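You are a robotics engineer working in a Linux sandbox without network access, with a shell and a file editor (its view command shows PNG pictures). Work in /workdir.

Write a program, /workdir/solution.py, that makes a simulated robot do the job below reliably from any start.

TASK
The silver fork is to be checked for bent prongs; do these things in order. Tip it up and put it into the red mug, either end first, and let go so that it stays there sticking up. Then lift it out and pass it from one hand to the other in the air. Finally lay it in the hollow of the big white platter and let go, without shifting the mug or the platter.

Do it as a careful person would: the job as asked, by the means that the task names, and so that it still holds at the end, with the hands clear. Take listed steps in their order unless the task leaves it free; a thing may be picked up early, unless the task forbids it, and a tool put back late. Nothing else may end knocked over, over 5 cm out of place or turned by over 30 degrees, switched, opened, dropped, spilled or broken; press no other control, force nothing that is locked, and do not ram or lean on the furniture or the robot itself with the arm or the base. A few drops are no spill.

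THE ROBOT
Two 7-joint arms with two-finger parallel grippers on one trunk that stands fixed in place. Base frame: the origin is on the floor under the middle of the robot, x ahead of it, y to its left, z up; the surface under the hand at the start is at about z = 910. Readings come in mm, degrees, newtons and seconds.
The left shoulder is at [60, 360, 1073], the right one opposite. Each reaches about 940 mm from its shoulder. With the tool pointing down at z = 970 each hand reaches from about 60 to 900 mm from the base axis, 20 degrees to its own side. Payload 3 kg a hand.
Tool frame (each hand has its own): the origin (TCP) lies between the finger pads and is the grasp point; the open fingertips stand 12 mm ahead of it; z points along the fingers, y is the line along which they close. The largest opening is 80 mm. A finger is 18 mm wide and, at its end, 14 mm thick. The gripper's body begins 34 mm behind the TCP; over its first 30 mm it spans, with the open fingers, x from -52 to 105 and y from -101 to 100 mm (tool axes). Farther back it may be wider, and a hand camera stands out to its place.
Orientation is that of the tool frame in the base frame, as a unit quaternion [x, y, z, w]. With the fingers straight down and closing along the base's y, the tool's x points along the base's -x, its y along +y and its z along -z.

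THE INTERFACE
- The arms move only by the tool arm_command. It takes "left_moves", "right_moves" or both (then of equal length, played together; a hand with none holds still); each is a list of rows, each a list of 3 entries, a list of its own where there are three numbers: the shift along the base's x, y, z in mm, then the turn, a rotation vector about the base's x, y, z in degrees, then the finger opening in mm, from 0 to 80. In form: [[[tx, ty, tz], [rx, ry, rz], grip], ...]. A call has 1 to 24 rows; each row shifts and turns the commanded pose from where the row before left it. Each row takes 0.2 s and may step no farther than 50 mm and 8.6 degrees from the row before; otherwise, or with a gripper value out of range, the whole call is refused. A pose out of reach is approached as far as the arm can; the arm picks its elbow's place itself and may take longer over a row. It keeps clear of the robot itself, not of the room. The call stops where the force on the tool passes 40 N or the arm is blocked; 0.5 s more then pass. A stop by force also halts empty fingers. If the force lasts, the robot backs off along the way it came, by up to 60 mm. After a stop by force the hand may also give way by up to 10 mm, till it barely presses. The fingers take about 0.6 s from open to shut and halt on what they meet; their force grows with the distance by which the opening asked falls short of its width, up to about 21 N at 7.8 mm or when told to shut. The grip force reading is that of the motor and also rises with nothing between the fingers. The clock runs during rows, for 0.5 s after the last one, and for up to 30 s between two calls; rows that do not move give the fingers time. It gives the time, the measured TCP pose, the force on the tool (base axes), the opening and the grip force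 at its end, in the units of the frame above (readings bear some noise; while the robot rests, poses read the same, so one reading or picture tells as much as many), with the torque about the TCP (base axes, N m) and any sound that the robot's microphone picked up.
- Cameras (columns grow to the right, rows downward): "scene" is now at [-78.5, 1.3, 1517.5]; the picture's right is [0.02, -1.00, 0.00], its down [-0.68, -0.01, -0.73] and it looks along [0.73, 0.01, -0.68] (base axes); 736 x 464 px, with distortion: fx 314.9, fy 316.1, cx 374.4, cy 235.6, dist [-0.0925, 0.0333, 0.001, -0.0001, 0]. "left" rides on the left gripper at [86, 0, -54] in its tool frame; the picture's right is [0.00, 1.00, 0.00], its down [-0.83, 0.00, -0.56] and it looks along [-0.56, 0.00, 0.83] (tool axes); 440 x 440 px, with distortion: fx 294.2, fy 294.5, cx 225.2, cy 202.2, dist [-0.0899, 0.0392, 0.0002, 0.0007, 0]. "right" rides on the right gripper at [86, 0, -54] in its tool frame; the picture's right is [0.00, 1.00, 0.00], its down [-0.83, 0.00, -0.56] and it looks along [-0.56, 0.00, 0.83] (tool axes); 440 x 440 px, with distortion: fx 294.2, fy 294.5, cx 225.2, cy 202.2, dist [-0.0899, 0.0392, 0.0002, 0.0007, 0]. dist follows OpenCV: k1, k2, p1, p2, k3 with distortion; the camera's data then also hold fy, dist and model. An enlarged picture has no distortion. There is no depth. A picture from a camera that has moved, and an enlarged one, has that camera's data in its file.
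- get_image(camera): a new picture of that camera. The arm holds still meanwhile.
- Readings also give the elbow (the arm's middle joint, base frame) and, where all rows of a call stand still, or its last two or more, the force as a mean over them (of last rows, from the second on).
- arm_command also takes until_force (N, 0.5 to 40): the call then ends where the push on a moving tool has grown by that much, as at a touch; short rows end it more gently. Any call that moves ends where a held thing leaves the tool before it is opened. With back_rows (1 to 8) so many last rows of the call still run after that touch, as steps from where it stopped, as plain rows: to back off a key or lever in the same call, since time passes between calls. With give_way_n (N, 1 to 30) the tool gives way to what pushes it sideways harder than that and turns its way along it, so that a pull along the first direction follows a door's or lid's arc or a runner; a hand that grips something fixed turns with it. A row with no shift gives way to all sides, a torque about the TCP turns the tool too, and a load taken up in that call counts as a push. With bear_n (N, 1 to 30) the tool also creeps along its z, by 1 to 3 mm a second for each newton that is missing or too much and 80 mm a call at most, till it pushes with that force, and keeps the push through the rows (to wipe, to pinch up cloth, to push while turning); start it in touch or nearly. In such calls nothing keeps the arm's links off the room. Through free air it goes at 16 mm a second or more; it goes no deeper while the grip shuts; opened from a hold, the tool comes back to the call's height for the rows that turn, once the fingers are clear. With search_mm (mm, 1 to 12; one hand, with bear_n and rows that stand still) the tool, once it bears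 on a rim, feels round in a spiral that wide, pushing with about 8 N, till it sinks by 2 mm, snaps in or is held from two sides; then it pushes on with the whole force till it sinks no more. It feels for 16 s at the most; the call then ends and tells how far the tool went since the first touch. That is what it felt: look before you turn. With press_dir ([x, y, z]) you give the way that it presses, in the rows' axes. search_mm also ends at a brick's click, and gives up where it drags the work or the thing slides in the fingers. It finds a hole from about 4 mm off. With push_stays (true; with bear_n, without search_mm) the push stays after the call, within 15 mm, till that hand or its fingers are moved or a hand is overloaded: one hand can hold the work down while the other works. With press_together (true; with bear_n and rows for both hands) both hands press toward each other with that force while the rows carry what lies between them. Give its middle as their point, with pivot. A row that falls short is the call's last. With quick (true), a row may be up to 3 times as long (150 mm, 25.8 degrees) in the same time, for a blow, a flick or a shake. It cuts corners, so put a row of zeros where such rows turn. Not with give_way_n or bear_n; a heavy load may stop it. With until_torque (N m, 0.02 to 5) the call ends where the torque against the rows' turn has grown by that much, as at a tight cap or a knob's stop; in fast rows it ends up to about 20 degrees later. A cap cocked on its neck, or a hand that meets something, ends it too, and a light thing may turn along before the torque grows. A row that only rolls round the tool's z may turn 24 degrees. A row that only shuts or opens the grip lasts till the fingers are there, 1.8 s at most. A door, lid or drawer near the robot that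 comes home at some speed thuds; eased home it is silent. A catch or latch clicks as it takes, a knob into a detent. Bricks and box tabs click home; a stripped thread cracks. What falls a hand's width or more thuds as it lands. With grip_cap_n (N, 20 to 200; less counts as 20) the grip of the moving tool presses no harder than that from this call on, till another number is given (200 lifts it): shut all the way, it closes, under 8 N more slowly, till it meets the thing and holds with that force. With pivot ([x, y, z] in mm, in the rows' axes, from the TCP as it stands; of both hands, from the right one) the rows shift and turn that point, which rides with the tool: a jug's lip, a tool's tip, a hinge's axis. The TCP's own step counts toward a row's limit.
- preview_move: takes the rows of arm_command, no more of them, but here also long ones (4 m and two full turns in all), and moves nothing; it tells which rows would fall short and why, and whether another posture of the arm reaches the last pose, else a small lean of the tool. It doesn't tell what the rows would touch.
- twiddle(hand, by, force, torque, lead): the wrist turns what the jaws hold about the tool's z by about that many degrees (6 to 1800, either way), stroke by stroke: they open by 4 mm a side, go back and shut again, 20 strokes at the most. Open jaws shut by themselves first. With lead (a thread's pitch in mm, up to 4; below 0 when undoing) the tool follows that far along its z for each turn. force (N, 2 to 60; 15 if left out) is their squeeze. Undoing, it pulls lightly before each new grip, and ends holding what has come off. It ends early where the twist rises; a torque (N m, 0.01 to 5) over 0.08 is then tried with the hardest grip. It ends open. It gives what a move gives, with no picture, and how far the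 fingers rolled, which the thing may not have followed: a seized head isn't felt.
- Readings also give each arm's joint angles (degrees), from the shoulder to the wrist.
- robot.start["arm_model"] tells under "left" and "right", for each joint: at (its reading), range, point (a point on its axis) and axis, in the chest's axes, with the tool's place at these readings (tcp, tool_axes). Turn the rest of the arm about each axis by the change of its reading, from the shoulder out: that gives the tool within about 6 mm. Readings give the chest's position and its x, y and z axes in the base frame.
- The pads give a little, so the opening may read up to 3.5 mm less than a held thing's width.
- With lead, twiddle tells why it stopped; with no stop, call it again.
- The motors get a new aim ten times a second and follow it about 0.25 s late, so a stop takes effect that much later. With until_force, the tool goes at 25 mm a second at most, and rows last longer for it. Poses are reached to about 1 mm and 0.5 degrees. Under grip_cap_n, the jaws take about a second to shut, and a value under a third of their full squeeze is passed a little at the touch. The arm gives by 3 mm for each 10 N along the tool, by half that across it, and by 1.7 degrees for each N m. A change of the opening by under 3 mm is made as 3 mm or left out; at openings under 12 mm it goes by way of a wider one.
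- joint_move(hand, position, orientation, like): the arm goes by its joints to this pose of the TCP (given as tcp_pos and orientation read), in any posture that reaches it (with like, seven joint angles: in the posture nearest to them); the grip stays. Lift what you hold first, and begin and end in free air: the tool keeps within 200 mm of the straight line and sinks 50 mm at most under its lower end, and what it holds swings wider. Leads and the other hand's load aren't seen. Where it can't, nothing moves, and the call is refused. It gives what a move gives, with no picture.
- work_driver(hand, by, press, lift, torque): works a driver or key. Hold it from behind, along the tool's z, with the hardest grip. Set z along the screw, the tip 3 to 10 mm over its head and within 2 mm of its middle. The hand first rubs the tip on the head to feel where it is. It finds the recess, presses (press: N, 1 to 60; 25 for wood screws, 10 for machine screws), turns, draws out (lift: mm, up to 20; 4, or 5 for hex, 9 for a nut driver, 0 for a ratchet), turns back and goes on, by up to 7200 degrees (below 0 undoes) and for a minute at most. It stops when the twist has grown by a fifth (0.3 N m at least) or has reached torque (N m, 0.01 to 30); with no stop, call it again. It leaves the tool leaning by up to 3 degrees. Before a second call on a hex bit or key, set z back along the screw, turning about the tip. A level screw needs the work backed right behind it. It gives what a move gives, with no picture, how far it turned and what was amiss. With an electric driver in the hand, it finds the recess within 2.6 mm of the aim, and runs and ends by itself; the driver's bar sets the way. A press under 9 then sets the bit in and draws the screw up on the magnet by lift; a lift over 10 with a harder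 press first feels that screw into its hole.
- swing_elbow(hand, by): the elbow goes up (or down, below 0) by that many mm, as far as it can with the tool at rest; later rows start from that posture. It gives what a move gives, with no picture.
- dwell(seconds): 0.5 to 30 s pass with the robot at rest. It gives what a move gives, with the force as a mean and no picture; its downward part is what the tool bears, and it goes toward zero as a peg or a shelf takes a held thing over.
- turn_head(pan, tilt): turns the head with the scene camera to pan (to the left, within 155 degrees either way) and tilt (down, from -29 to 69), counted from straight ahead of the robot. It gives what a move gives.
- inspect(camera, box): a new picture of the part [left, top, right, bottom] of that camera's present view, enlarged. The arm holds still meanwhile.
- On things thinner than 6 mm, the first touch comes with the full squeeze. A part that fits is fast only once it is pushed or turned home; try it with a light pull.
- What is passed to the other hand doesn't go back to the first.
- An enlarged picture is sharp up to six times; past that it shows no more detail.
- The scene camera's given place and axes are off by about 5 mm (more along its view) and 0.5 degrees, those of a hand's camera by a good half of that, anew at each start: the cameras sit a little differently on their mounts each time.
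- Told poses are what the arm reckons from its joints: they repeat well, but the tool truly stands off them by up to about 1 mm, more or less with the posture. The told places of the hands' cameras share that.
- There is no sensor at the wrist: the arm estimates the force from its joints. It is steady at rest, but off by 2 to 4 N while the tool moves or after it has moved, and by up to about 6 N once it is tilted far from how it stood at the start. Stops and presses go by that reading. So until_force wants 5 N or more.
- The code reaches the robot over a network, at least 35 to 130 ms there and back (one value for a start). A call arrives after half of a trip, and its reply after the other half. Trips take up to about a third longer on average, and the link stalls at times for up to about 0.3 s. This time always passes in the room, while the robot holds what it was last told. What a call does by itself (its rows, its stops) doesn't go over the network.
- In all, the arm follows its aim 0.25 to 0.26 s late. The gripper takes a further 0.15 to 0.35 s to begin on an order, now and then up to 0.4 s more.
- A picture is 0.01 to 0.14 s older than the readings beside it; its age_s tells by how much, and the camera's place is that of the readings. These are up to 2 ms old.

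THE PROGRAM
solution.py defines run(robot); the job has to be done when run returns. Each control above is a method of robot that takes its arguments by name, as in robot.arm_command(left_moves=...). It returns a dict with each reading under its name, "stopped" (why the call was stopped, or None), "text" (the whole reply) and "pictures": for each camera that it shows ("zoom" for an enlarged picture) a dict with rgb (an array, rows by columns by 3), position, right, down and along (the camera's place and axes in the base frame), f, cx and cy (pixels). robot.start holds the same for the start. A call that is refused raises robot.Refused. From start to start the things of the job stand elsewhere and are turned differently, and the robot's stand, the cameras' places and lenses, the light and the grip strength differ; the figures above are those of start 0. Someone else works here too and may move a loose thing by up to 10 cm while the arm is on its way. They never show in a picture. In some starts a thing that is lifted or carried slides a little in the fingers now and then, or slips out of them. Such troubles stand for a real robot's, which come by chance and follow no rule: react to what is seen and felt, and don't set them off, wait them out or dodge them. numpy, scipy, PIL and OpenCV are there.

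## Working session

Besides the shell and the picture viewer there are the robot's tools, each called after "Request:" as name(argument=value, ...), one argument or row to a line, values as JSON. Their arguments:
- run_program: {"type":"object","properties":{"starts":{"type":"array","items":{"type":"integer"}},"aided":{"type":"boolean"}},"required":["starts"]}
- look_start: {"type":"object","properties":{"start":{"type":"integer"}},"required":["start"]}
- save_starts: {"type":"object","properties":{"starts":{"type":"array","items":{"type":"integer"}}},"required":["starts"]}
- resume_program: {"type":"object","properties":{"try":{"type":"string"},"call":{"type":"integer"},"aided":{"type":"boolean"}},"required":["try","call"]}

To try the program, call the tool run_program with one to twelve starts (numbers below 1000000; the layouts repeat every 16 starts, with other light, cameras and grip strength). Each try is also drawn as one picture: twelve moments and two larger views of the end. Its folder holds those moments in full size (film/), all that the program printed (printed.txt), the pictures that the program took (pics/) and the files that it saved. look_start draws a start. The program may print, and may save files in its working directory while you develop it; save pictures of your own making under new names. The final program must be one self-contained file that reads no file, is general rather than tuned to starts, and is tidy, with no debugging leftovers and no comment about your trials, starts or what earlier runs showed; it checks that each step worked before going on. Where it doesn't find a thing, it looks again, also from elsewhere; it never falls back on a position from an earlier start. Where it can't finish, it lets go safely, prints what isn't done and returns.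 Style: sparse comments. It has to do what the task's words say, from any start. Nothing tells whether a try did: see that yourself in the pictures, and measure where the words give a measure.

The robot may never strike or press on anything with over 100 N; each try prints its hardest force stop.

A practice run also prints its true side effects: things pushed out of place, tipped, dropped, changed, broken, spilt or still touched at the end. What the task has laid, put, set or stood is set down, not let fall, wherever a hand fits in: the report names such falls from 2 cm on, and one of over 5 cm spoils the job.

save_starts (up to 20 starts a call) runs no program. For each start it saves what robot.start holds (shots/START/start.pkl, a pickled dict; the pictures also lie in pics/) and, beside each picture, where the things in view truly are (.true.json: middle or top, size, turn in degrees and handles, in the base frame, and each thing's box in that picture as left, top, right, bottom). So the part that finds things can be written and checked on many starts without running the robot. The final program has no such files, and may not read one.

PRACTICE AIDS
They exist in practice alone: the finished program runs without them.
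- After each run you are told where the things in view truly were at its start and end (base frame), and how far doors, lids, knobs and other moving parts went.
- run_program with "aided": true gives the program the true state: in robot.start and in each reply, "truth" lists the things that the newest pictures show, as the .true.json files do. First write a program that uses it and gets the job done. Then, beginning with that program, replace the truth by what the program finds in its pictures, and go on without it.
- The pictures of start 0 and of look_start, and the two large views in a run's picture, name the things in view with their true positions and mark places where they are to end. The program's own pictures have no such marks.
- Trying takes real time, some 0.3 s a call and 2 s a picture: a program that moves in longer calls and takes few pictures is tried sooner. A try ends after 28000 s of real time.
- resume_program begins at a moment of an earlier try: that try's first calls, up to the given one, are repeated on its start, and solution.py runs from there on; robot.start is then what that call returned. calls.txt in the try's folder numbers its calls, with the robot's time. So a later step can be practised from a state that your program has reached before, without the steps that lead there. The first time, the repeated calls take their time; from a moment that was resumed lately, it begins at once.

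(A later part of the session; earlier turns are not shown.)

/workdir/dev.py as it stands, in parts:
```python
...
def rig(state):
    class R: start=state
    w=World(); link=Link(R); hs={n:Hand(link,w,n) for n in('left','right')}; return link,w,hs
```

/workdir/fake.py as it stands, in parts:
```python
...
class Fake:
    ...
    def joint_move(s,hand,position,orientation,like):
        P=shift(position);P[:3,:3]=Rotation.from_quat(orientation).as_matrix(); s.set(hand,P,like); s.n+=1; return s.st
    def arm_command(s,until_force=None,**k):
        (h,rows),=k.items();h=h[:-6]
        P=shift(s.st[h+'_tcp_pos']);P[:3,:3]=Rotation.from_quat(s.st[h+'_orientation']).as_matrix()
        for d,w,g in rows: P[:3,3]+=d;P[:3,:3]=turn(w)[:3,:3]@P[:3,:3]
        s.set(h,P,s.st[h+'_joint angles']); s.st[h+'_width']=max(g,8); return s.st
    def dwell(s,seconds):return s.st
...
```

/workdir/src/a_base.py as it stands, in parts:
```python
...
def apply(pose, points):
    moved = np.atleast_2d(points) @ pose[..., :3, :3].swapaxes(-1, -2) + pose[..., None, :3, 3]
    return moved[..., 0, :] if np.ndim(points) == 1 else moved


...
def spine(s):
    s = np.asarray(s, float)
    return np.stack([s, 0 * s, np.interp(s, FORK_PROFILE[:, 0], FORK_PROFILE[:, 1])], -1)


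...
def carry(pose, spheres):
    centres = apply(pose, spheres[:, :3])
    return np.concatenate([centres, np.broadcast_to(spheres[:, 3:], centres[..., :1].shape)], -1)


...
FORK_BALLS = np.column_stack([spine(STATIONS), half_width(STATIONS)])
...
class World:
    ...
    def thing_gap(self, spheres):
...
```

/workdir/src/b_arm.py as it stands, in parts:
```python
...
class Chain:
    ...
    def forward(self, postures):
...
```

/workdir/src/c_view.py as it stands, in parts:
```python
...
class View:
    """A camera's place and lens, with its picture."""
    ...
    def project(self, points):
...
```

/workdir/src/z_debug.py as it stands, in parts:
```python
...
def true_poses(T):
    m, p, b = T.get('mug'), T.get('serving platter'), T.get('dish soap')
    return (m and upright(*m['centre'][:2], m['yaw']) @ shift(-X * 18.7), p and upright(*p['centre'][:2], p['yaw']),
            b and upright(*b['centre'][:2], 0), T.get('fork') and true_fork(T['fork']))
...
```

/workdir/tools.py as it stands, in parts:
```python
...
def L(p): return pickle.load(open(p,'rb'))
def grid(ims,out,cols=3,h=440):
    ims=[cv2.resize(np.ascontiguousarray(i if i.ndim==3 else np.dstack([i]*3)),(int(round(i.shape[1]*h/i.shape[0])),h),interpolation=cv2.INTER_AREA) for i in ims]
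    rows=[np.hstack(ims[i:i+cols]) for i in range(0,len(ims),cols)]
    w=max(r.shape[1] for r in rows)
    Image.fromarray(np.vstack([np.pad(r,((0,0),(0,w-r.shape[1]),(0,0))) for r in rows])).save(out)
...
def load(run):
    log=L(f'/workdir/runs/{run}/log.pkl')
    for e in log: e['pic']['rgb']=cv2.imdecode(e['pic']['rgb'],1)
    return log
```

```bash
cd /workdir && cat summ.sh tools.py dev.py fake.py; ls runs; du -sh runs; df -h . | tail -1
```

```text
#!/bin/bash
for d in "$@"; do echo "== $d"; grep -vE '^ +(sees|[0-9]+ (joint|arm_c))|^ *$' $d/printed.txt | awk '!/fork moved/ || $3>3' | cut -c1-170 | uniq; grep -E '^ +[0-9]+ (joint|arm_c).*(stopped|sound|heard)' $d/printed.txt | grep -v 'changed by as much' | sed 's/\[[-0-9, ]*\] F/F/' | cut -c1-260; done
import pickle,sys,numpy as np,cv2
from PIL import Image
def L(p): return pickle.load(open(p,'rb'))
def grid(ims,out,cols=3,h=440):
    ims=[cv2.resize(np.ascontiguousarray(i if i.ndim==3 else np.dstack([i]*3)),(int(round(i.shape[1]*h/i.shape[0])),h),interpolation=cv2.INTER_AREA) for i in ims]
    rows=[np.hstack(ims[i:i+cols]) for i in range(0,len(ims),cols)]
    w=max(r.shape[1] for r in rows)
    Image.fromarray(np.vstack([np.pad(r,((0,0),(0,w-r.shape[1]),(0,0))) for r in rows])).save(out)
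sys.path.insert(0,'/workdir/src')
from explib import proj,Rot
def rect(p,o,u,v,ur,vr,s=8,step=10):
    U,V=np.meshgrid(np.arange(ur[0],ur[1],1/s),np.arange(vr[1],vr[0],-1/s))
    X=np.array(o)+U[...,None]*np.array(u)+V[...,None]*np.array(v)
    m=proj(p,X).astype(np.float32); im=cv2.remap(p['rgb'],m[...,0],m[...,1],cv2.INTER_CUBIC); ov=im.copy()
    for a in range(int(np.ceil(ur[0]/step))*step,int(ur[1]),step):
        x=int((a-ur[0])*s); cv2.line(ov,(x,0),(x,im.shape[0]),(0,0,255),1); cv2.putText(im,str(a),(x+2,12),0,.4,(255,255,0));cv2.putText(ov,str(a),(x+2,12),0,.4,(255,255,0))
    for a in range(int(np.ceil(vr[0]/step))*step,int(vr[1]),step):
        y=int((vr[1]-a)*s); cv2.line(ov,(0,y),(im.shape[1],y),(0,0,255),1); cv2.putText(im,str(a),(2,y-2),0,.4,(255,255,0));cv2.putText(ov,str(a),(2,y-2),0,.4,(255,255,0))
    return cv2.addWeighted(im,.6,ov,.4,0)
def load(run):
    log=L(f'/workdir/runs/{run}/log.pkl')
    for e in log: e['pic']['rgb']=cv2.imdecode(e['pic']['rgb'],1)
    return log
import sys,time,glob,os,json
from tools import L,grid,load,Image
for n in ('a_base','b_arm','c_view','d_eyes'):
    f=f'/workdir/src/{n}.py'
    if os.path.exists(f): exec(compile(''.join(l if '#DBG' not in l else '\n' for l in open(f)),f,'exec'))
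_s=open('/workdir/src/z_debug.py').read(); exec(_s[:_s.index('class _Spy')])
def rig(state):
    class R: start=state
    w=World(); link=Link(R); hs={n:Hand(link,w,n) for n in('left','right')}; return link,w,hs
"""Kinematic stand-in robot, to check the planner offline."""
import pickle,json,sys,time,io,contextlib
exec(''.join(open(f'/workdir/src/{n}.py').read() for n in('a_base','b_arm','c_view','e_job')))
np.set_printoptions(suppress=True,linewidth=200)
class Fake:
    class Refused(Exception):pass
    def __init__(s,i):
        s.start=pickle.load(open(f'/workdir/shots/{i}/start.pkl','rb')); s.st={k:v for k,v in s.start.items()}
        s.ch={h:Chain(s.start['arm_model'][h],shift(s.start['chest position'])) for h in('left','right')}
        T={}
        for c in('scene','left','right'):
            for t in json.load(open(f'/workdir/shots/{i}/pics/000_{c}.true.json'))['things']:
                if 'top' in t: T['m']=dict(t,centre=t['top'])
                else:T[t['name']]=t
        f=lambda n:upright(*T[n]['centre'][:2],T[n]['yaw'])
        s.fork,s.mug,s.platter=f('fork'),f('m'),f('serving platter'); s.n=0
    def set(s,h,P,q):
        q,c=s.ch[h].solve(P[None],np.array([q],float),15); P=s.ch[h].forward(q)[0][0]
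        s.st[h+'_tcp_pos']=P[:3,3].tolist(); s.st[h+'_orientation']=Rotation.from_matrix(P[:3,:3]).as_quat(); s.st[h+'_joint angles']=q[0]
    def joint_move(s,hand,position,orientation,like):
        P=shift(position);P[:3,:3]=Rotation.from_quat(orientation).as_matrix(); s.set(hand,P,like); s.n+=1; return s.st
    def arm_command(s,until_force=None,**k):
        (h,rows),=k.items();h=h[:-6]
        P=shift(s.st[h+'_tcp_pos']);P[:3,:3]=Rotation.from_quat(s.st[h+'_orientation']).as_matrix()
        for d,w,g in rows: P[:3,3]+=d;P[:3,:3]=turn(w)[:3,:3]@P[:3,:3]
        s.set(h,P,s.st[h+'_joint angles']); s.st[h+'_width']=max(g,8); return s.st
    def dwell(s,seconds):return s.st
class Eyes:
    def __init__(s,link,world,hands): s.r=link.robot;s.w=world
    def __getattr__(s,n): return lambda *a,**k:True
    def survey(s,*a):
        s.w.mug,s.w.platter,s.w.fork=s.r.mug,s.r.platter,s.r.fork
        P=balls(range(640,800,20),range(-300,250,20),[COUNTER],0)
        s.w.spots=P[:,:3]; s.w.room=np.minimum(s.w.thing_gap(P[:,None]),P[:,0]-520); return True
def trial(r):
    job=Job(r); t=time.time(); out=io.StringIO()
    with contextlib.redirect_stdout(out):
        for k in range(12):
            try: job.step()
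            except Setback as e: print('SETBACK',e); break
            if job.done:break
    return job.done,round(time.time()-t),r.n,out.getvalue()
if __name__=='__main__':
    for i in map(int,sys.argv[1:]):
        r=Fake(i%16); rng=np.random.default_rng(i)
        while i>=16:
            r=Fake(i%16); n=rng.choice(['fork','mug','platter']); d=unit(rng.normal(size=3)*(X+Y))*rng.uniform(50,100)
            setattr(r,n,shift(d)@getattr(r,n)); r.fork=r.fork@turn(Z*rng.uniform(0,360))
            w=World();w.mug,w.platter=r.mug,r.platter; fb=carry(r.fork,FORK_BALLS)
            if w.thing_gap(fb)>10 and w.platter_radius(fb[:,:3]).min()>1.1 and w.platter_radius(r.mug[:3,3])>1.5 and r.platter[0,3]<990: break
        ok,t,n,o=trial(r); import re
        print(i,'OK' if ok else f'FAIL fork {r.fork[:2,3].round()} {heading(r.fork[:,0]):.0f} mug {r.mug[:2,3].round()} pl {r.platter[:2,3].round()}',t,n,re.sub(r'\[[-\d. ]{22,}\]|PLAN | the fork( in the \w+| out)?|PLAN left take.*\n','',o).replace('\n','|'),flush=True)
002_start1
003_start1
004_start1
005_start7
006_start0
006_start1
006_start10
006_start12
006_start3
006_start8
007_start11
007_start13
007_start14
007_start15
007_start2
007_start3
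007_start4
007_start5
007_start6
007_start7
007_start9
683M	runs
/dev/vda        252G  2.1G   80G   3% /
```

```bash
cd /workdir && ./summ.sh runs/007_start6 runs/007_start11; grep -n -B6 -A3 "MOVED" runs/007_start11/printed.txt | cut -c1-220
```

```text
== runs/007_start6
PLAN right pick up the fork (-42, 55, 180) 0.24 [  6. -15.  -2. 144.  44.  54.  72.]
   fork moved 66.1 in fork frame [-52.2 -38.7  -0.1] [ 0.   0.  -1.1]
things moved while the right hand went to pick up the fork
PLAN right pick up the fork (-42, 55, 180) 0.11 [ -0. -10.  -4. 138.  42.  58.  68.]
the right hand missed the fork
PLAN right pick up the fork (-42, 55, 180) 0.19 [ -9. -10.   5. 138.  43.  59.  67.]
PLAN right stand the fork in the mug (255, 0, 24) 1.25 [ -18.   27.    9.   95.   92.   85. -122.]
   fork moved 4.8 in fork frame [-3.7 -0.7 -2.7] [-0.3  0.4  0.1]
   fork moved 14.7 in fork frame [ 5.4 -0.9  5.5] [1.6 4.4 1.2]
PLAN right lift the fork out (-74, 0, 180) 0.81 [ -8.  19.   0.  93.  46.  68. -99.]
PASS [ 660.    0. 1048.] [-0.32  0.89 -0.31] [(-24, 104, 180)] 1.04 [-0. 35. 12. 84. 64. 87. 61.] 26.12811424970954
PLAN left take the fork () 0.05 [ 23.  10.   3. 104.  30.  46. -62.]
   fork moved 11.3 in fork frame [-1.  -0.4  1.8] [ 1.6  5.6 -0.1]
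PLAN left lay the fork in the platter (0, 180) 0.23 [ 21.  44.   3.  63.  12.  70. -81.]
   fork moved 11.7 in fork frame [ 1.9  0.2 -0.8] [ 0.1 -6.3  0.2]
cpu 29 pics 69
__________________________________________________________________________________________________________________________________________________________________________
   31 arm_c right t 28.8 [531.3, -312.7, 924.6] F [0.7, 2.4, -0.9] w 21.2 | fork [537.0, -270.0, 921.0] 83.0 0 stopped in row 1 (right hand): the force on the tool passed its limit at 40 N (the readings are from after the
== runs/007_start11
PLAN right pick up the fork (-42, 55, 180) 0.18 [  6.   7.   1. 120.  44.  52.  79.]
PLAN right stand the fork in the mug (255, 0, 24) 1.33 [ -10.   18.    6.  107.   97.   82. -126.]
   fork moved 14.0 in fork frame [5.  0.5 5.9] [-1.4  4.  -1.2]
PLAN right lift the fork out (-74, -42, 180) 0.89 [ 14.  22.  -2.  77.   1.  80. -65.]
   fork moved 17.3 in fork frame [10.5 -0.5  6.3] [ 0.9 -5.3  0.4]
PASS [ 660.   50. 1074.] [ 0.   0.8 -0.6] [(-24, 104, 180)] 1.19 [  7.  21.   9. 106.  97.  77.  51.] 36.409030572887616
PLAN left take the fork () 0.09 [  11.   11.    1.  102.   55.   66. -101.]
   fork moved 10.7 in fork frame [-0.8 -0.4  0.9] [-3.1  5.8  0.2]
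PLAN left lay the fork in the platter (0, 0) 0.35 [ 12.  49.   6.  56.   9.  70. -71.]
   fork moved 12.2 in fork frame [0.7 0.3 0.5] [-0.1 -6.8 -0.1]
cpu 27 pics 52
__________________________________________________________________________________________________________________________________________________________________________
```

```bash
cd /workdir && ls runs/007_start11 runs/007_start11/film; grep -n -B5 -A5 "40 N" runs/007_start6/printed.txt | cut -c1-260
```

```text
runs/007_start11:
calls.txt
film
film.png
log.pkl
pics
printed.txt
solution.py

runs/007_start11/film:
00_0s.png
01_6s.png
02_18s.png
03_25s.png
04_48s.png
05_60s.png
06_70s.png
07_85s.png
08_96s.png
09_101s.png
10_116s.png
11_124s.png
27-   sees right 0.96
28-   sees left 1.0
29-   fork moved 0.0 in fork frame [-0.  0.  0.] [-0.  0. -0.]
30-   29 arm_c right t 26.1 [530.7, -311.8, 930.5] [2, 2, -5, 141, 51, 48, 55] F [-0.5, 1.5, -1.8] w 32.5 | fork [536.0, -270.0, 921.0] 83.0 0 
31-   30 arm_c right t 27.8 [531.1, -312.3, 924.5] [2, 3, -5, 141, 52, 47, 54] F [-0.4, 2.5, 2.8] w 32.5 | fork [536.0, -270.0, 921.0] 83.0 0 
32:   31 arm_c right t 28.8 [531.3, -312.7, 924.6] [2, 3, -5, 141, 52, 47, 54] F [0.7, 2.4, -0.9] w 21.2 | fork [537.0, -270.0, 921.0] 83.0 0 stopped in row 1 (right hand): the force on the tool passed its limit at 40 N (the readings are from after the
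33-   32 arm_c right t 30.2 [531.2, -312.7, 924.6] [2, 3, -5, 141, 52, 47, 54] F [0.6, 2.5, -1.7] w 32.2 | fork [537.0, -270.0, 921.0] 83.0 0 
34-   33 arm_c right t 32.2 [529.7, -310.6, 1036.1] [1, -10, -5, 138, 42, 58, 68] F [1.4, -0.3, -3.4] w 32.2 | fork [537.0, -270.0, 921.0] 83.0 0 
35-the right hand missed the fork
36-   34 joint right t 34.8 [519.3, -295.7, 1131.4] [6, -21, -7, 136, 28, 60, 8] F [-0.1, -0.6, -2.7] w 32.2 | fork [537.0, -270.0, 921.0] 83.0 0 
37-   35 joint right t 37.0 [492.6, -291.8, 1225.6] [8, -32, -5, 133, 17, 64, -53] F [1.1, 0.5, -3.9] w 32.2 | fork [537.0, -270.0, 921.0] 83.0 0 
```

```bash
cd /workdir && cat > tmp/a.py <<'E'
from dev import *
log=L('runs/007_start11/log.pkl')
for e in log:
    m=e['truth'].get('mug'); print(e['call'],e['cam'],e['tag'].get('name'),m and (m['centre'],m['yaw']), 'mug' in e['fresh'])
print(log[-1]['truth'].keys())
E
PYTHONPATH=. python3 tmp/a.py | awk '{k=$4$5$6$7; if(k!=p)print; p=k}'; grep -E '^ +[0-9]+ (joint|arm_c)' runs/007_start11/printed.txt | sed 's/\[[-0-9, ]*\] F/F/' | cut -c1-150 | sed -n 8,42p
```

```text
   20 arm_c right t 20.0 [634.4, -212.3, 925.3] F [2.1, 0.0, 1.7] w 32.0 | fork [641.0, -171.0, 921.0] 81.0 0 stopped in row 5 (right hand): the force
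   21 arm_c right t 20.9 [634.5, -212.1, 926.5] F [1.7, 0.7, 0.3] w 32.0 | fork [641.0, -171.0, 921.0] 81.0 0 
   22 arm_c right t 22.7 [634.5, -212.0, 926.5] F [1.6, 0.6, 0.3] w 8.2 | fork [641.0, -171.0, 921.0] 81.0 0 
   23 arm_c right t 24.7 [634.3, -213.6, 1034.9] F [1.0, 0.8, 0.2] w 8.2 | fork [641.0, -172.0, 1030.0] 81.0 0 
   27 joint right t 42.0 [655.4, -202.1, 1072.4] F [2.4, 0.9, 0.6] w 8.2 | fork [635.0, -165.0, 1069.0] 124.0 40 
   28 joint right t 44.4 [686.4, -200.0, 1133.0] F [4.1, 0.7, 0.0] w 8.2 | fork [663.0, -172.0, 1112.0] 138.0 89 
   29 joint right t 46.7 [717.5, -220.9, 1212.7] F [2.7, 1.6, 0.2] w 8.2 | fork [725.0, -192.0, 1183.0] 75.0 128 
   30 joint right t 47.6 [717.1, -220.6, 1152.9] F [3.4, 0.9, 0.2] w 8.2 | fork [725.0, -192.0, 1123.0] 75.0 128 
   36 arm_c right t 50.0 [718.7, -220.8, 1081.7] F [4.3, 2.4, 2.9] w 8.2 | fork [726.0, -192.0, 1052.0] 75.0 128 
   37 arm_c right t 52.2 [722.8, -201.6, 1033.5] F [1.5, 2.0, 1.8] w 8.2 | fork [730.0, -173.0, 1004.0] 75.0 128 
   38 arm_c right t 53.9 [722.7, -201.6, 1033.5] F [1.6, 2.1, 2.1] w 32.4 | fork [731.0, -174.0, 996.0] 77.0 132 
   39 arm_c right t 56.3 [705.6, -267.1, 1054.0] F [3.2, 2.5, 1.2] w 32.4 | fork [731.0, -174.0, 996.0] 77.0 132 
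   44 arm_c right t 61.6 [705.4, -266.7, 1054.3] F [2.4, 2.2, 1.4] w 32.4 | fork [731.0, -174.0, 996.0] 77.0 132 
   45 joint right t 65.3 [705.4, -266.9, 1113.6] F [3.4, 3.1, 1.4] w 32.4 | fork [731.0, -174.0, 996.0] 77.0 132 
   46 joint right t 67.1 [683.3, -196.8, 1122.2] F [2.5, 0.2, 1.1] w 32.4 | fork [731.0, -174.0, 996.0] 77.0 132 
   47 joint right t 69.0 [721.1, -215.0, 1202.3] F [0.0, -0.6, 1.2] w 32.4 | fork [731.0, -174.0, 996.0] 77.0 132 
   48 joint right t 70.1 [721.6, -215.7, 1142.6] F [1.1, -0.1, 0.4] w 32.4 | fork [731.0, -174.0, 996.0] 77.0 132 
   52 arm_c right t 71.8 [721.8, -214.5, 1097.3] F [0.9, 0.4, 0.3] w 32.4 | fork [731.0, -174.0, 996.0] 77.0 132 
   56 arm_c right t 73.8 [721.1, -214.5, 1058.4] F [0.6, 0.2, 0.7] w 32.4 | fork [731.0, -174.0, 996.0] 77.0 132 
   57 arm_c right t 75.5 [720.9, -214.6, 1058.4] F [-0.1, -0.4, 1.2] w 10.5 | fork [731.0, -174.0, 996.0] 76.0 132 
   58 arm_c right t 79.1 [716.7, -238.0, 1180.3] F [0.1, 0.8, -0.4] w 10.9 | fork [727.0, -195.0, 1107.0] 76.0 127 
   62 joint right t 85.2 [661.0, -80.7, 1154.2] F [3.1, 0.7, 0.8] w 10.9 | fork [688.0, -21.0, 1099.0] 58.0 106 
   63 joint right t 87.7 [659.8, -17.5, 1185.4] F [2.9, 1.0, -0.8] w 10.9 | fork [660.0, 57.0, 1143.0] 90.0 36 
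   64 joint right t 88.6 [659.9, -17.2, 1126.1] F [4.3, 2.5, 1.2] w 10.9 | fork [660.0, 57.0, 1083.0] 90.0 36 
   65 arm_c left t 90.4 [492.9, 292.0, 1225.4] F [0.9, -0.2, 0.5] w 32.0 | fork [660.0, 57.0, 1083.0] 90.0 36 
   66 joint left t 92.7 [660.0, 100.4, 1149.5] F [0.1, 0.3, 1.9] w 32.0 | fork [660.0, 57.0, 1083.0] 90.0 36 
   70 arm_c left t 94.3 [657.8, 70.3, 1119.9] F [-0.2, 0.3, 1.6] w 32.0 | fork [660.0, 57.0, 1083.0] 90.0 36 
   74 arm_c left t 96.2 [659.7, 40.7, 1100.6] F [0.5, -0.2, 1.8] w 32.0 | fork [660.0, 57.0, 1083.0] 90.0 36 
   75 arm_c left t 98.0 [659.6, 40.8, 1100.7] F [0.0, -0.2, 1.6] w 7.8 | fork [660.0, 57.0, 1083.0] 90.0 36 
   76 arm_c right t 99.5 [659.9, -17.2, 1125.9] F [3.8, 1.9, 0.6] w 32.0 | fork [660.0, 57.0, 1083.0] 90.0 36 
   77 arm_c right t 101.5 [659.4, -113.9, 1152.3] F [3.0, 1.8, 1.2] w 32.0 | fork [660.0, 57.0, 1083.0] 90.0 36 
   78 arm_c left t 102.6 [659.6, 40.8, 1100.5] F [1.1, 0.4, 1.8] w 7.8 | fork [660.0, 57.0, 1083.0] 90.0 36 
   82 joint right t 105.0 [560.8, -179.7, 1175.6] F [3.6, 0.2, 2.0] w 32.0 | fork [660.0, 57.0, 1083.0] 90.0 36 
   83 joint right t 107.0 [493.0, -292.1, 1225.4] F [0.9, 1.5, 0.3] w 32.0 | fork [660.0, 57.0, 1083.0] 90.0 36 
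   84 joint left t 109.8 [811.5, 111.6, 1009.5] F [0.3, 0.9, 1.4] w 7.8 | fork [809.0, 135.0, 1007.0] 96.0 7 Traceback (most recent call last):
  File "/workdir/tmp/a.py", line 1, in <module>
    from dev import *
  File "/workdir/dev.py", line 2, in <module>
    from tools import L,grid,load,Image
  File "/workdir/tools.py", line 1, in <module>
    import pickle,sys,numpy as np,cv2
ModuleNotFoundError: No module named 'cv2'
```

View /workdir/runs/007_start11/film.png

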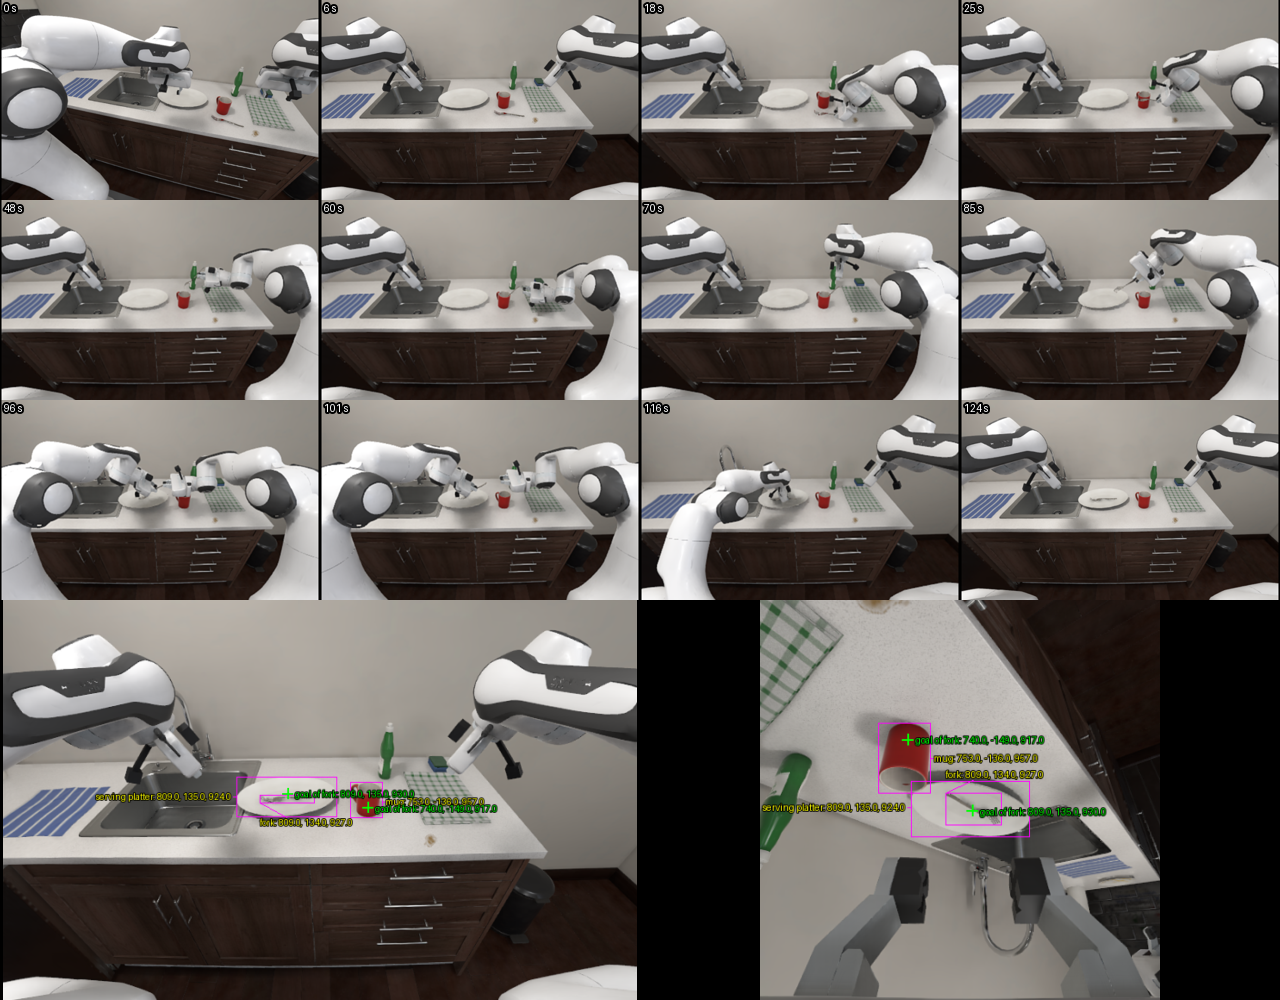

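```bash
cd /workdir && cat > py <<'E'
#!/bin/bash
cd /workdir; OMP_NUM_THREADS=1 OPENBLAS_NUM_THREADS=1 PYTHONPATH=$PYTHONPATH:/workdir exec python3 "$@"
E
chmod +x py; ./py tmp/a.py | awk '{k=$4$5$6$7; if(k!=p)print; p=k}'
```

```text
0 scene None ([753.5, -135.5, 957.0], 34.0) True
67 scene fork ([753.0, -135.5, 957.0], 46.0) True
dict_keys(['fork', 'mug', 'serving platter', 'tea towel', 'top sink unit drawer', 'dish soap', 'second sink unit drawer', 'sponge'])
```

```bash
cd /workdir && sed -n 58,68p runs/007_start11/calls.txt | cut -c1-420
```

```text
58 79.1 s arm_command
59 79.2 s inspect
60 79.2 s inspect
61 79.3 s inspect
62 85.2 s joint_move
63 87.7 s joint_move
64 88.6 s joint_move
65 90.4 s arm_command
66 92.7 s joint_move
67 92.7 s inspect
68 92.8 s inspect
```

```bash
cd /workdir && cat > solution.py <<'E'
def run(robot):
    r = robot.get_image(camera="scene")
    print([(t['name'], t.get('centre'), t.get('yaw')) for t in r['truth'] if t['name'] in ('mug','fork')])
E
```

```text
(no output)
```

Request:
resume_program(
  try="007_start11",
  call=62,
  aided=true,
)

```text
start 11: the program ran to its end; ended at 85 s after 1 calls; force stops 0; side effects: fork is still touched; picture: runs/008_start11/film.png
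truly, at the start (base frame, mm): fork middle [641.0, -171.0, 921.0], turned 81.0 degrees; mug top [738.0, -146.0, 917.0], turned 34.0 degrees; serving platter middle [809.0, 135.0, 924.0], turned 96.0 degrees; mug middle [753.0, -136.0, 957.0], turned 34.0 degrees; tea towel middle [828.0, -443.0, 913.0], its own corners [[661.0, -329.0, 911.0], [663.0, -334.0, 913.0], [670.0, -333.0, 914.0], [674.0, -333.0, 916.0]], 27% lying open
truly, at the end (base frame, mm): fork middle [687.0, -21.0, 1099.0], turned 58.0 degrees; mug top [740.0, -149.0, 917.0], turned 46.0 degrees; serving platter middle [809.0, 135.0, 924.0], turned 96.0 degrees; mug middle [753.0, -136.0, 957.0], turned 46.0 degrees; dish soap middle [984.0, -250.0, 1022.0], turned 0.0 degrees; top sink unit drawer middle [774.0, -302.0, 786.0], slid to 0.0 (shut 0.0, open 475.0)
truly, parts that move: top sink unit drawer slides from 0 (shut) to 475 (open) mm: 0 at the start, 0 to 0 on the way, 0 at the end; second sink unit drawer slides from 0 (shut) to 475 (open) mm: 0 at the start, 0 to 0 on the way, 0 at the end
[('fork', [688.0, -21.0, 1099.0], 58.0), ('mug', None, 46.0), ('mug', [753.0, -136.0, 957.0], 46.0)]
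```

```bash
cd /workdir && grep -E '^ +(57|58|62|63) ' runs/007_start11/printed.txt | cut -c1-150; cat > tmp/a.py <<'E'
from dev import *
log=L('runs/007_start11/log.pkl')
for e in log:
    if 50<e['call']<70: print(e['call'],e['fresh'],e['truth']['mug']['yaw'])
e=[e for e in log if e['call']==61][0]
link,w,hs=rig(e['state']); h=hs['right']
w.mug,w.platter,w.bottle,f=true_poses(e['truth'])
held=inv(h.pose)@f
import re
q1=[l for l in open('runs/007_start11/printed.txt') if re.match(r' +62 joint',l)][0]; q1=np.array(eval(re.findall(r'\[[^\]]*\]',q1)[1]),float)
qs=np.linspace(h.posture,q1,12); T=h.chain.forward(qs)[0]
for t in T: print(apply(t@held,spine(97.5)).round(), w.thing_gap(carry(t@held,FORK_BALLS)).round())
print(w.mug[:3,3])
E
./py tmp/a.py
```

```text
   57 arm_c right t 75.5 [720.9, -214.6, 1058.4] [12, 24, 0, 88, 0, 69, -65] F [-0.1, -0.4, 1.2] w 10.5 | fork [731.0, -174.0, 996.0] 76.0 132 
   58 arm_c right t 79.1 [716.7, -238.0, 1180.3] [10, 21, 0, 74, 0, 85, -67] F [0.1, 0.8, -0.4] w 10.9 | fork [727.0, -195.0, 1107.0] 76.0 127 
   62 joint right t 85.2 [661.0, -80.7, 1154.2] [9, 19, 4, 88, 48, 81, -5] F [3.1, 0.7, 0.8] w 10.9 | fork [688.0, -21.0, 1099.0] 58.0 106 
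   63 joint right t 87.7 [659.8, -17.5, 1185.4] [7, 17, 9, 104, 96, 76, 57] F [2.9, 1.0, -0.8] w 10.9 | fork [660.0, 57.0, 1143.0] 90.0 36 
51 ['fork', 'mug', 'serving platter', 'dish soap', 'tea towel', 'top sink unit drawer'] 34.0
53 ['fork', 'mug', 'serving platter', 'dish soap', 'tea towel', 'top sink unit drawer'] 34.0
54 ['fork', 'mug', 'serving platter', 'dish soap', 'tea towel', 'top sink unit drawer'] 34.0
55 ['fork', 'mug', 'serving platter', 'dish soap', 'tea towel', 'top sink unit drawer'] 34.0
59 ['fork', 'mug', 'serving platter', 'dish soap', 'tea towel', 'top sink unit drawer'] 34.0
60 ['fork', 'mug', 'serving platter', 'dish soap', 'tea towel', 'top sink unit drawer'] 34.0
61 ['fork', 'mug', 'serving platter', 'dish soap', 'tea towel', 'top sink unit drawer'] 34.0
67 ['fork', 'mug', 'serving platter', 'dish soap'] 46.0
68 ['fork', 'mug', 'serving platter', 'dish soap'] 46.0
69 ['fork', 'mug', 'serving platter', 'dish soap'] 46.0
[ 740. -146. 1024.] 7.0
[ 739. -121. 1023.] 6.0
[ 738.  -97. 1023.] 9.0
[ 738.  -75. 1024.] 25.0
[ 737.  -55. 1025.] 44.0
[ 736.  -37. 1027.] 62.0
[ 735.  -20. 1029.] 75.0
[ 733.   -4. 1032.] 82.0
[ 731.   10. 1034.] 85.0
[ 729.   24. 1036.] 87.0
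[ 726.   36. 1039.] 90.0
[ 722.   48. 1041.] 93.0
[ 737.99699739 -145.95690729  910.        ]
```

```bash
cd /workdir && cat > solution.py <<'E'
def run(robot):
    def show(r): print(r['time'], [(t['name'], t.get('centre'), t.get('yaw')) for t in r['truth'] if t['name'] in ('mug','fork') and 'centre' in t])
    show(robot.arm_command(right_moves=[[[-5,0,20],[0,0,0],0]]*4))
    show(robot.arm_command(right_moves=[[[-5,20,0],[0,0,0],0]]*8))
    show(robot.dwell(seconds=3))
    show(robot.get_image(camera="scene"))
E
```

```text
(no output)
```

Request:
resume_program(
  try="007_start11",
  call=61,
  aided=true,
)

```text
start 11: the program crashed; ended at 86 s after 4 calls; force stops 0; side effects: fork is still touched; picture: runs/009_start11/film.png
truly, at the start (base frame, mm): fork middle [641.0, -171.0, 921.0], turned 81.0 degrees; mug top [738.0, -146.0, 917.0], turned 34.0 degrees; serving platter middle [809.0, 135.0, 924.0], turned 96.0 degrees; mug middle [753.0, -136.0, 957.0], turned 34.0 degrees; tea towel middle [828.0, -443.0, 913.0], its own corners [[661.0, -329.0, 911.0], [663.0, -334.0, 913.0], [670.0, -333.0, 914.0], [674.0, -333.0, 916.0]], 27% lying open
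truly, at the end (base frame, mm): fork middle [667.0, -36.0, 1187.0], turned 76.0 degrees; mug top [738.0, -146.0, 917.0], turned 34.0 degrees; serving platter middle [809.0, 135.0, 924.0], turned 96.0 degrees; mug middle [753.0, -136.0, 957.0], turned 34.0 degrees
truly, parts that move: top sink unit drawer slides from 0 (shut) to 475 (open) mm: 0 at the start, 0 to 0 on the way, 0 at the end; second sink unit drawer slides from 0 (shut) to 475 (open) mm: 0 at the start, 0 to 0 on the way, 0 at the end
80.7 [('fork', [707.0, -195.0, 1187.0], 76.0), ('mug', [753.0, -136.0, 957.0], 34.0)]
82.9 [('fork', [667.0, -36.0, 1187.0], 76.0), ('mug', [753.0, -136.0, 957.0], 34.0)]
86.4 [('fork', [667.0, -36.0, 1187.0], 76.0), ('mug', [753.0, -136.0, 957.0], 34.0)]
Traceback (most recent call last):
  File "solution.py", line 6, in run
    show(robot.get_image(camera="scene"))
    ~~~~^^^^^^^^^^^^^^^^^^^^^^^^^^^^^^^^^
  File "solution.py", line 2, in show
    def show(r): print(r['time'], [(t['name'], t.get('centre'), t.get('yaw')) for t in r['truth'] if t['name'] in ('mug','fork') and 'centre' in t])
                       ~^^^^^^^^
KeyError: 'time'
```

```bash
cd /workdir && cat >> tmp/a.py <<'E'
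print(T[-1][:3,3].round(1).tolist(), Rotation.from_matrix(T[-1][:3,:3]).as_quat().round(4).tolist(), q1.tolist())
open('solution.py','w').write(f'''
def run(robot):
    def show(r): print([(t['name'], t.get('centre'), t.get('yaw')) for t in r['truth'] if t['name'] in ('mug','fork') and 'centre' in t])
    show(robot.arm_command(right_moves=[[[0,0,15],[0,0,0],0]]*2))
    r=robot.joint_move(hand='right',position={(T[-1][:3,3]+30*Z).round(1).tolist()},orientation={Rotation.from_matrix(T[-1][:3,:3]).as_quat().tolist()},like={q1.tolist()})
    show(r); print(r['text'][:300])
''')
E
./py tmp/a.py | tail -1
```

```text
[662.0, -80.2, 1158.3] [-0.0506, 0.9099, 0.4014, -0.0918] [9.0, 19.0, 4.0, 88.0, 48.0, 81.0, -5.0]
```

Request:
resume_program(
  try="007_start11",
  call=61,
  aided=true,
)

```text
start 11: the program ran to its end; ended at 83 s after 2 calls; force stops 0; side effects: fork is still touched; picture: runs/010_start11/film.png
truly, at the start (base frame, mm): fork middle [641.0, -171.0, 921.0], turned 81.0 degrees; mug top [738.0, -146.0, 917.0], turned 34.0 degrees; serving platter middle [809.0, 135.0, 924.0], turned 96.0 degrees; mug middle [753.0, -136.0, 957.0], turned 34.0 degrees; tea towel middle [828.0, -443.0, 913.0], its own corners [[661.0, -329.0, 911.0], [663.0, -334.0, 913.0], [670.0, -333.0, 914.0], [674.0, -333.0, 916.0]], 27% lying open
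truly, at the end (base frame, mm): fork middle [689.0, -20.0, 1134.0], turned 58.0 degrees; mug top [738.0, -146.0, 917.0], turned 34.0 degrees; serving platter middle [809.0, 135.0, 924.0], turned 96.0 degrees; mug middle [753.0, -136.0, 957.0], turned 34.0 degrees; dish soap middle [984.0, -250.0, 1022.0], turned 0.0 degrees
truly, parts that move: top sink unit drawer slides from 0 (shut) to 475 (open) mm: 0 at the start, 0 to 0 on the way, 0 at the end
[('fork', [727.0, -196.0, 1136.0], 76.0), ('mug', [753.0, -136.0, 957.0], 34.0)]
[('fork', [689.0, -20.0, 1134.0], 58.0), ('mug', [753.0, -136.0, 957.0], 34.0)]
time: 83.0
left_tcp_pos: [492.9, 292.0, 1225.4]
left_orientation: [0.422, 0.882, -0.092, 0.186]
left_ft_force: [0.1, 0.4, 0.8]
left_ft_torque: [0.01, 0.09, 0.09]
left_width: 80.0
left_finger_force: 0.1
left_joint angles: [8.2, -32.0, -4.7, 132.7, 16.9, 63.8, -52.8]
left_elbow: [-35.9, 381.0, 1385.0]
```

```bash
cd /workdir && cat > tmp/a.py <<'E'
from dev import *
log=load('007_start9')
ims=[]
for e in log[3:]:
    im=e['pic']['rgb'].copy(); im=cv2.resize(im,(int(im.shape[1]*200/im.shape[0]),200),interpolation=cv2.INTER_AREA)
    cv2.putText(im,f"{e['tag']['n']} {e['tag']['name']} {e['cam']}",(2,12),0,.45,(0,0,255)); ims.append(im)
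print(len(ims),cv2.__version__)
grid(ims,'tmp/v.png',8,200)
E
./py tmp/a.py
```

```text
48 4.12.0
```

View /workdir/tmp/v.png

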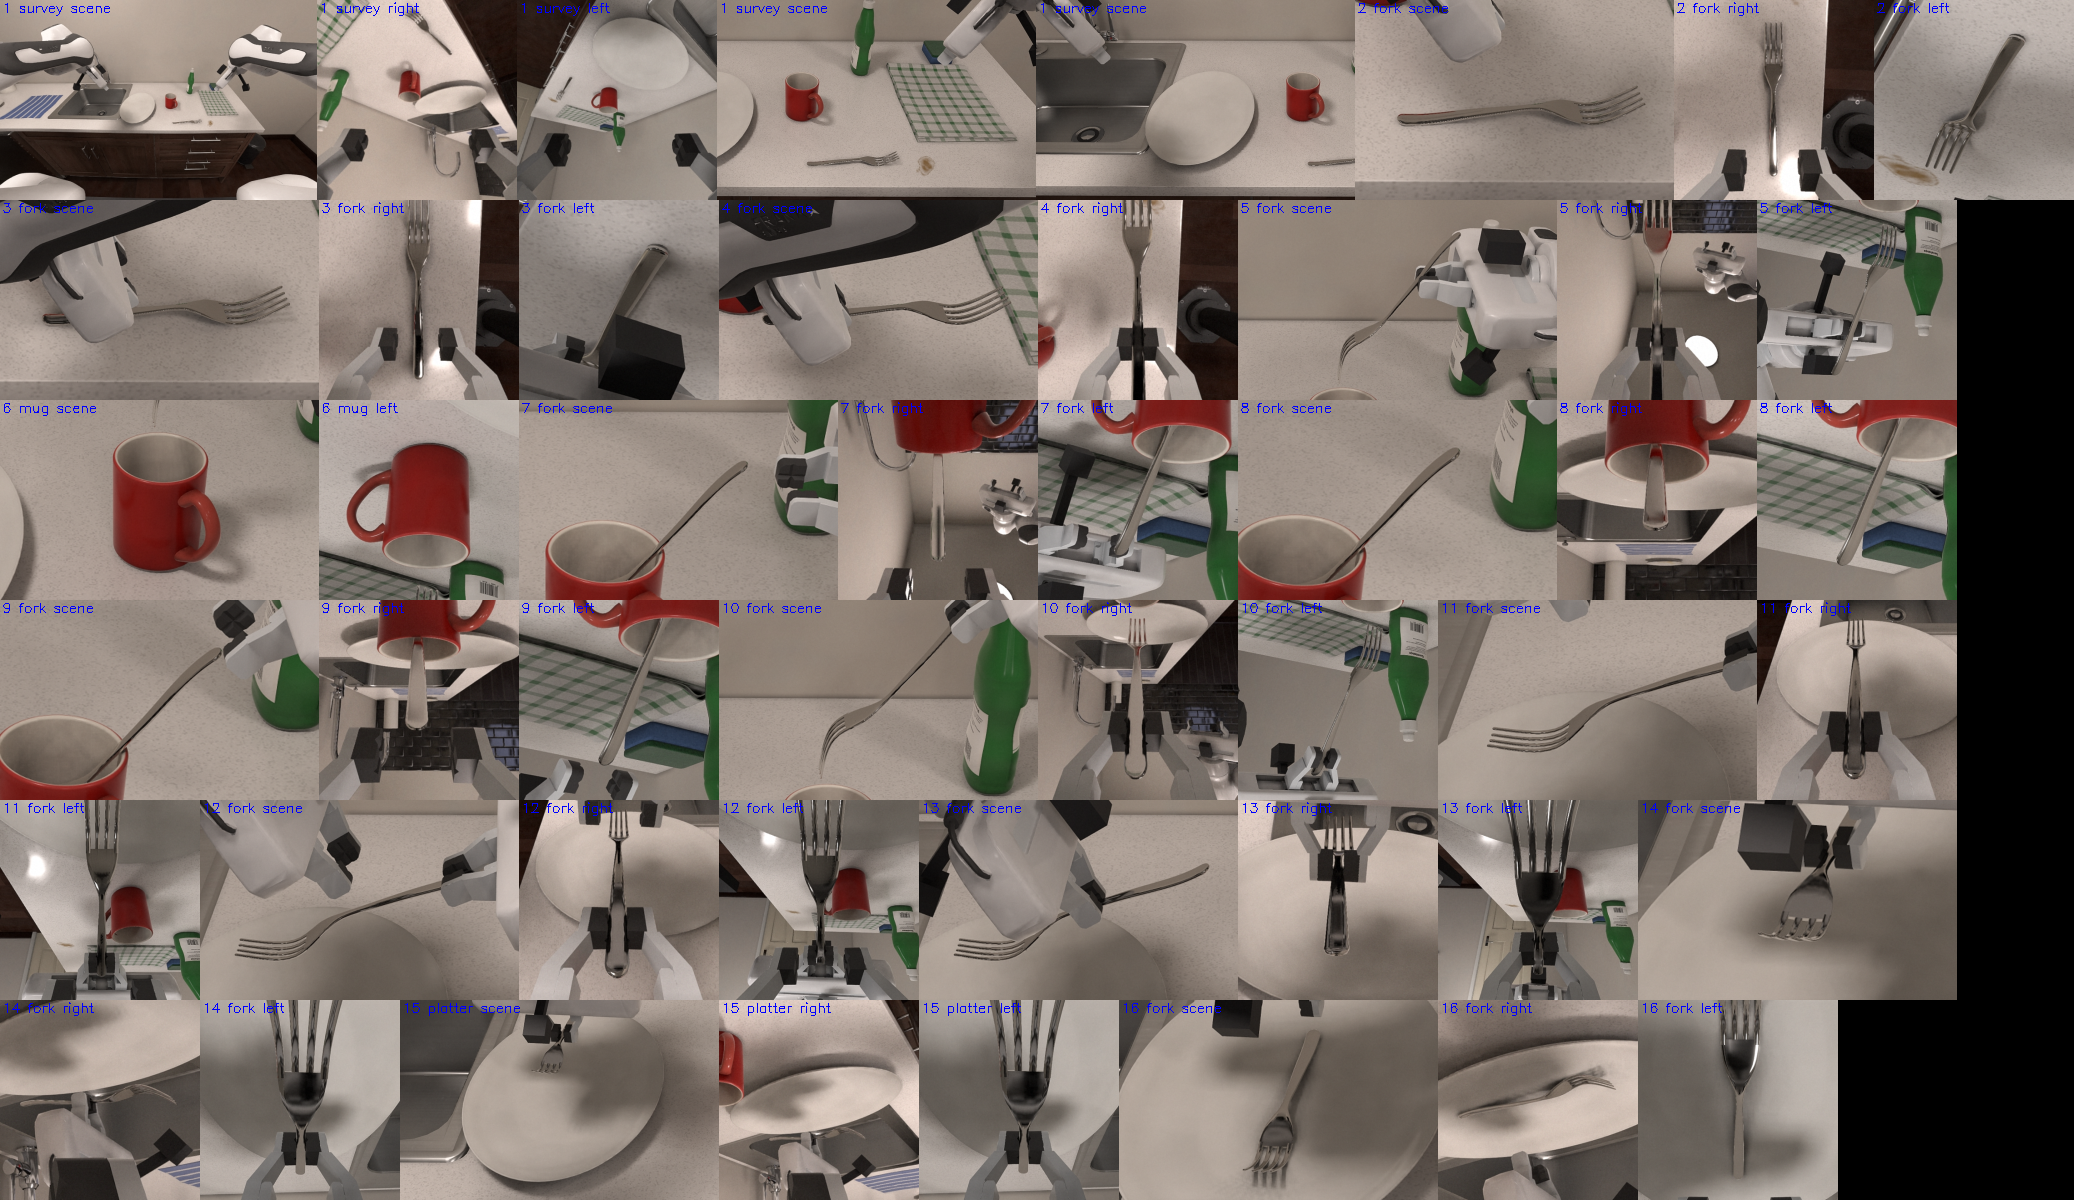

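```bash
cd /workdir && cat > tmp/a.py <<'E'
from dev import *
ims=[]
for run,n,cam in (('007_start9',2,'right'),('007_start9',11,'left'),('007_start13',2,'right')):
    e=[e for e in load(run) if e['tag'].get('n')==n and e['cam']==cam][0]
    v=View(e['pic']); f=true_poses(e['truth'])[3]
    S,Yy=np.meshgrid(np.arange(-105,105,1/8),np.arange(18,-18,-1/8))
    P=spine(S)+Yy[...,None]*Y
    m=v.project(apply(f,P)).astype(np.float32); im=cv2.remap(v.rgb,m[...,0],m[...,1],cv2.INTER_CUBIC); ov=im.copy()
    for a in range(-100,101,10): x=int((a+105)*8); cv2.line(ov,(x,0),(x,999),(0,0,255)); cv2.putText(ov,str(a),(x+2,12),0,.4,(255,255,0)); cv2.putText(im,str(a),(x+2,12),0,.4,(255,255,0))
    for a in range(-15,16,5): y=int((18-a)*8); cv2.line(ov,(0,y),(9999,y),(0,0,255))
    ims.append(cv2.addWeighted(im,.75,ov,.25,0))
Image.fromarray(np.vstack(ims)).save('tmp/v.png')
# fingertips
acc=[]
for i in range(16):
    s=L(f'shots/{i}/start.pkl'); link,w,hs=rig(s)
    for n,h in hs.items():
        v=View(s['pictures'][n])
        Yy,Zz=np.meshgrid(np.arange(-75,75,1/10),np.arange(20,-30,-1/10))
        m=v.project(apply(h.pose,np.stack([9+0*Yy,Yy,Zz],-1))).astype(np.float32)
        acc.append(cv2.remap(v.rgb,m[...,0],m[...,1],cv2.INTER_CUBIC))
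e=[e for e in load('007_start9') if e['tag'].get('n')==1 and e['cam']=='right'][0]; link,w,hs=rig(e['state']); v=View(e['pic']); h=hs['right']
m=v.project(apply(h.pose,np.stack([9+0*Yy,Yy,Zz],-1))).astype(np.float32); one=cv2.remap(v.rgb,m[...,0],m[...,1],cv2.INTER_CUBIC)
out=[]
for im in (np.mean(acc,0).astype(np.uint8),one):
    ov=im.copy()
    for a in range(-70,71,10): x=int((a+75)*10); cv2.line(ov,(x,0),(x,999),(0,0,255)); cv2.putText(im,str(a),(x+2,12),0,.4,(255,255,0))
    for a in range(-20,20,10): y=int((20-a)*10); cv2.line(ov,(0,y),(9999,y),(0,0,255)); cv2.putText(im,str(a),(2,y-2),0,.4,(255,255,0))
    out.append(cv2.addWeighted(im,.75,ov,.25,0))
Image.fromarray(np.vstack(out)).save('tmp/v2.png')
E
./py tmp/a.py
```

```text
(no output)
```

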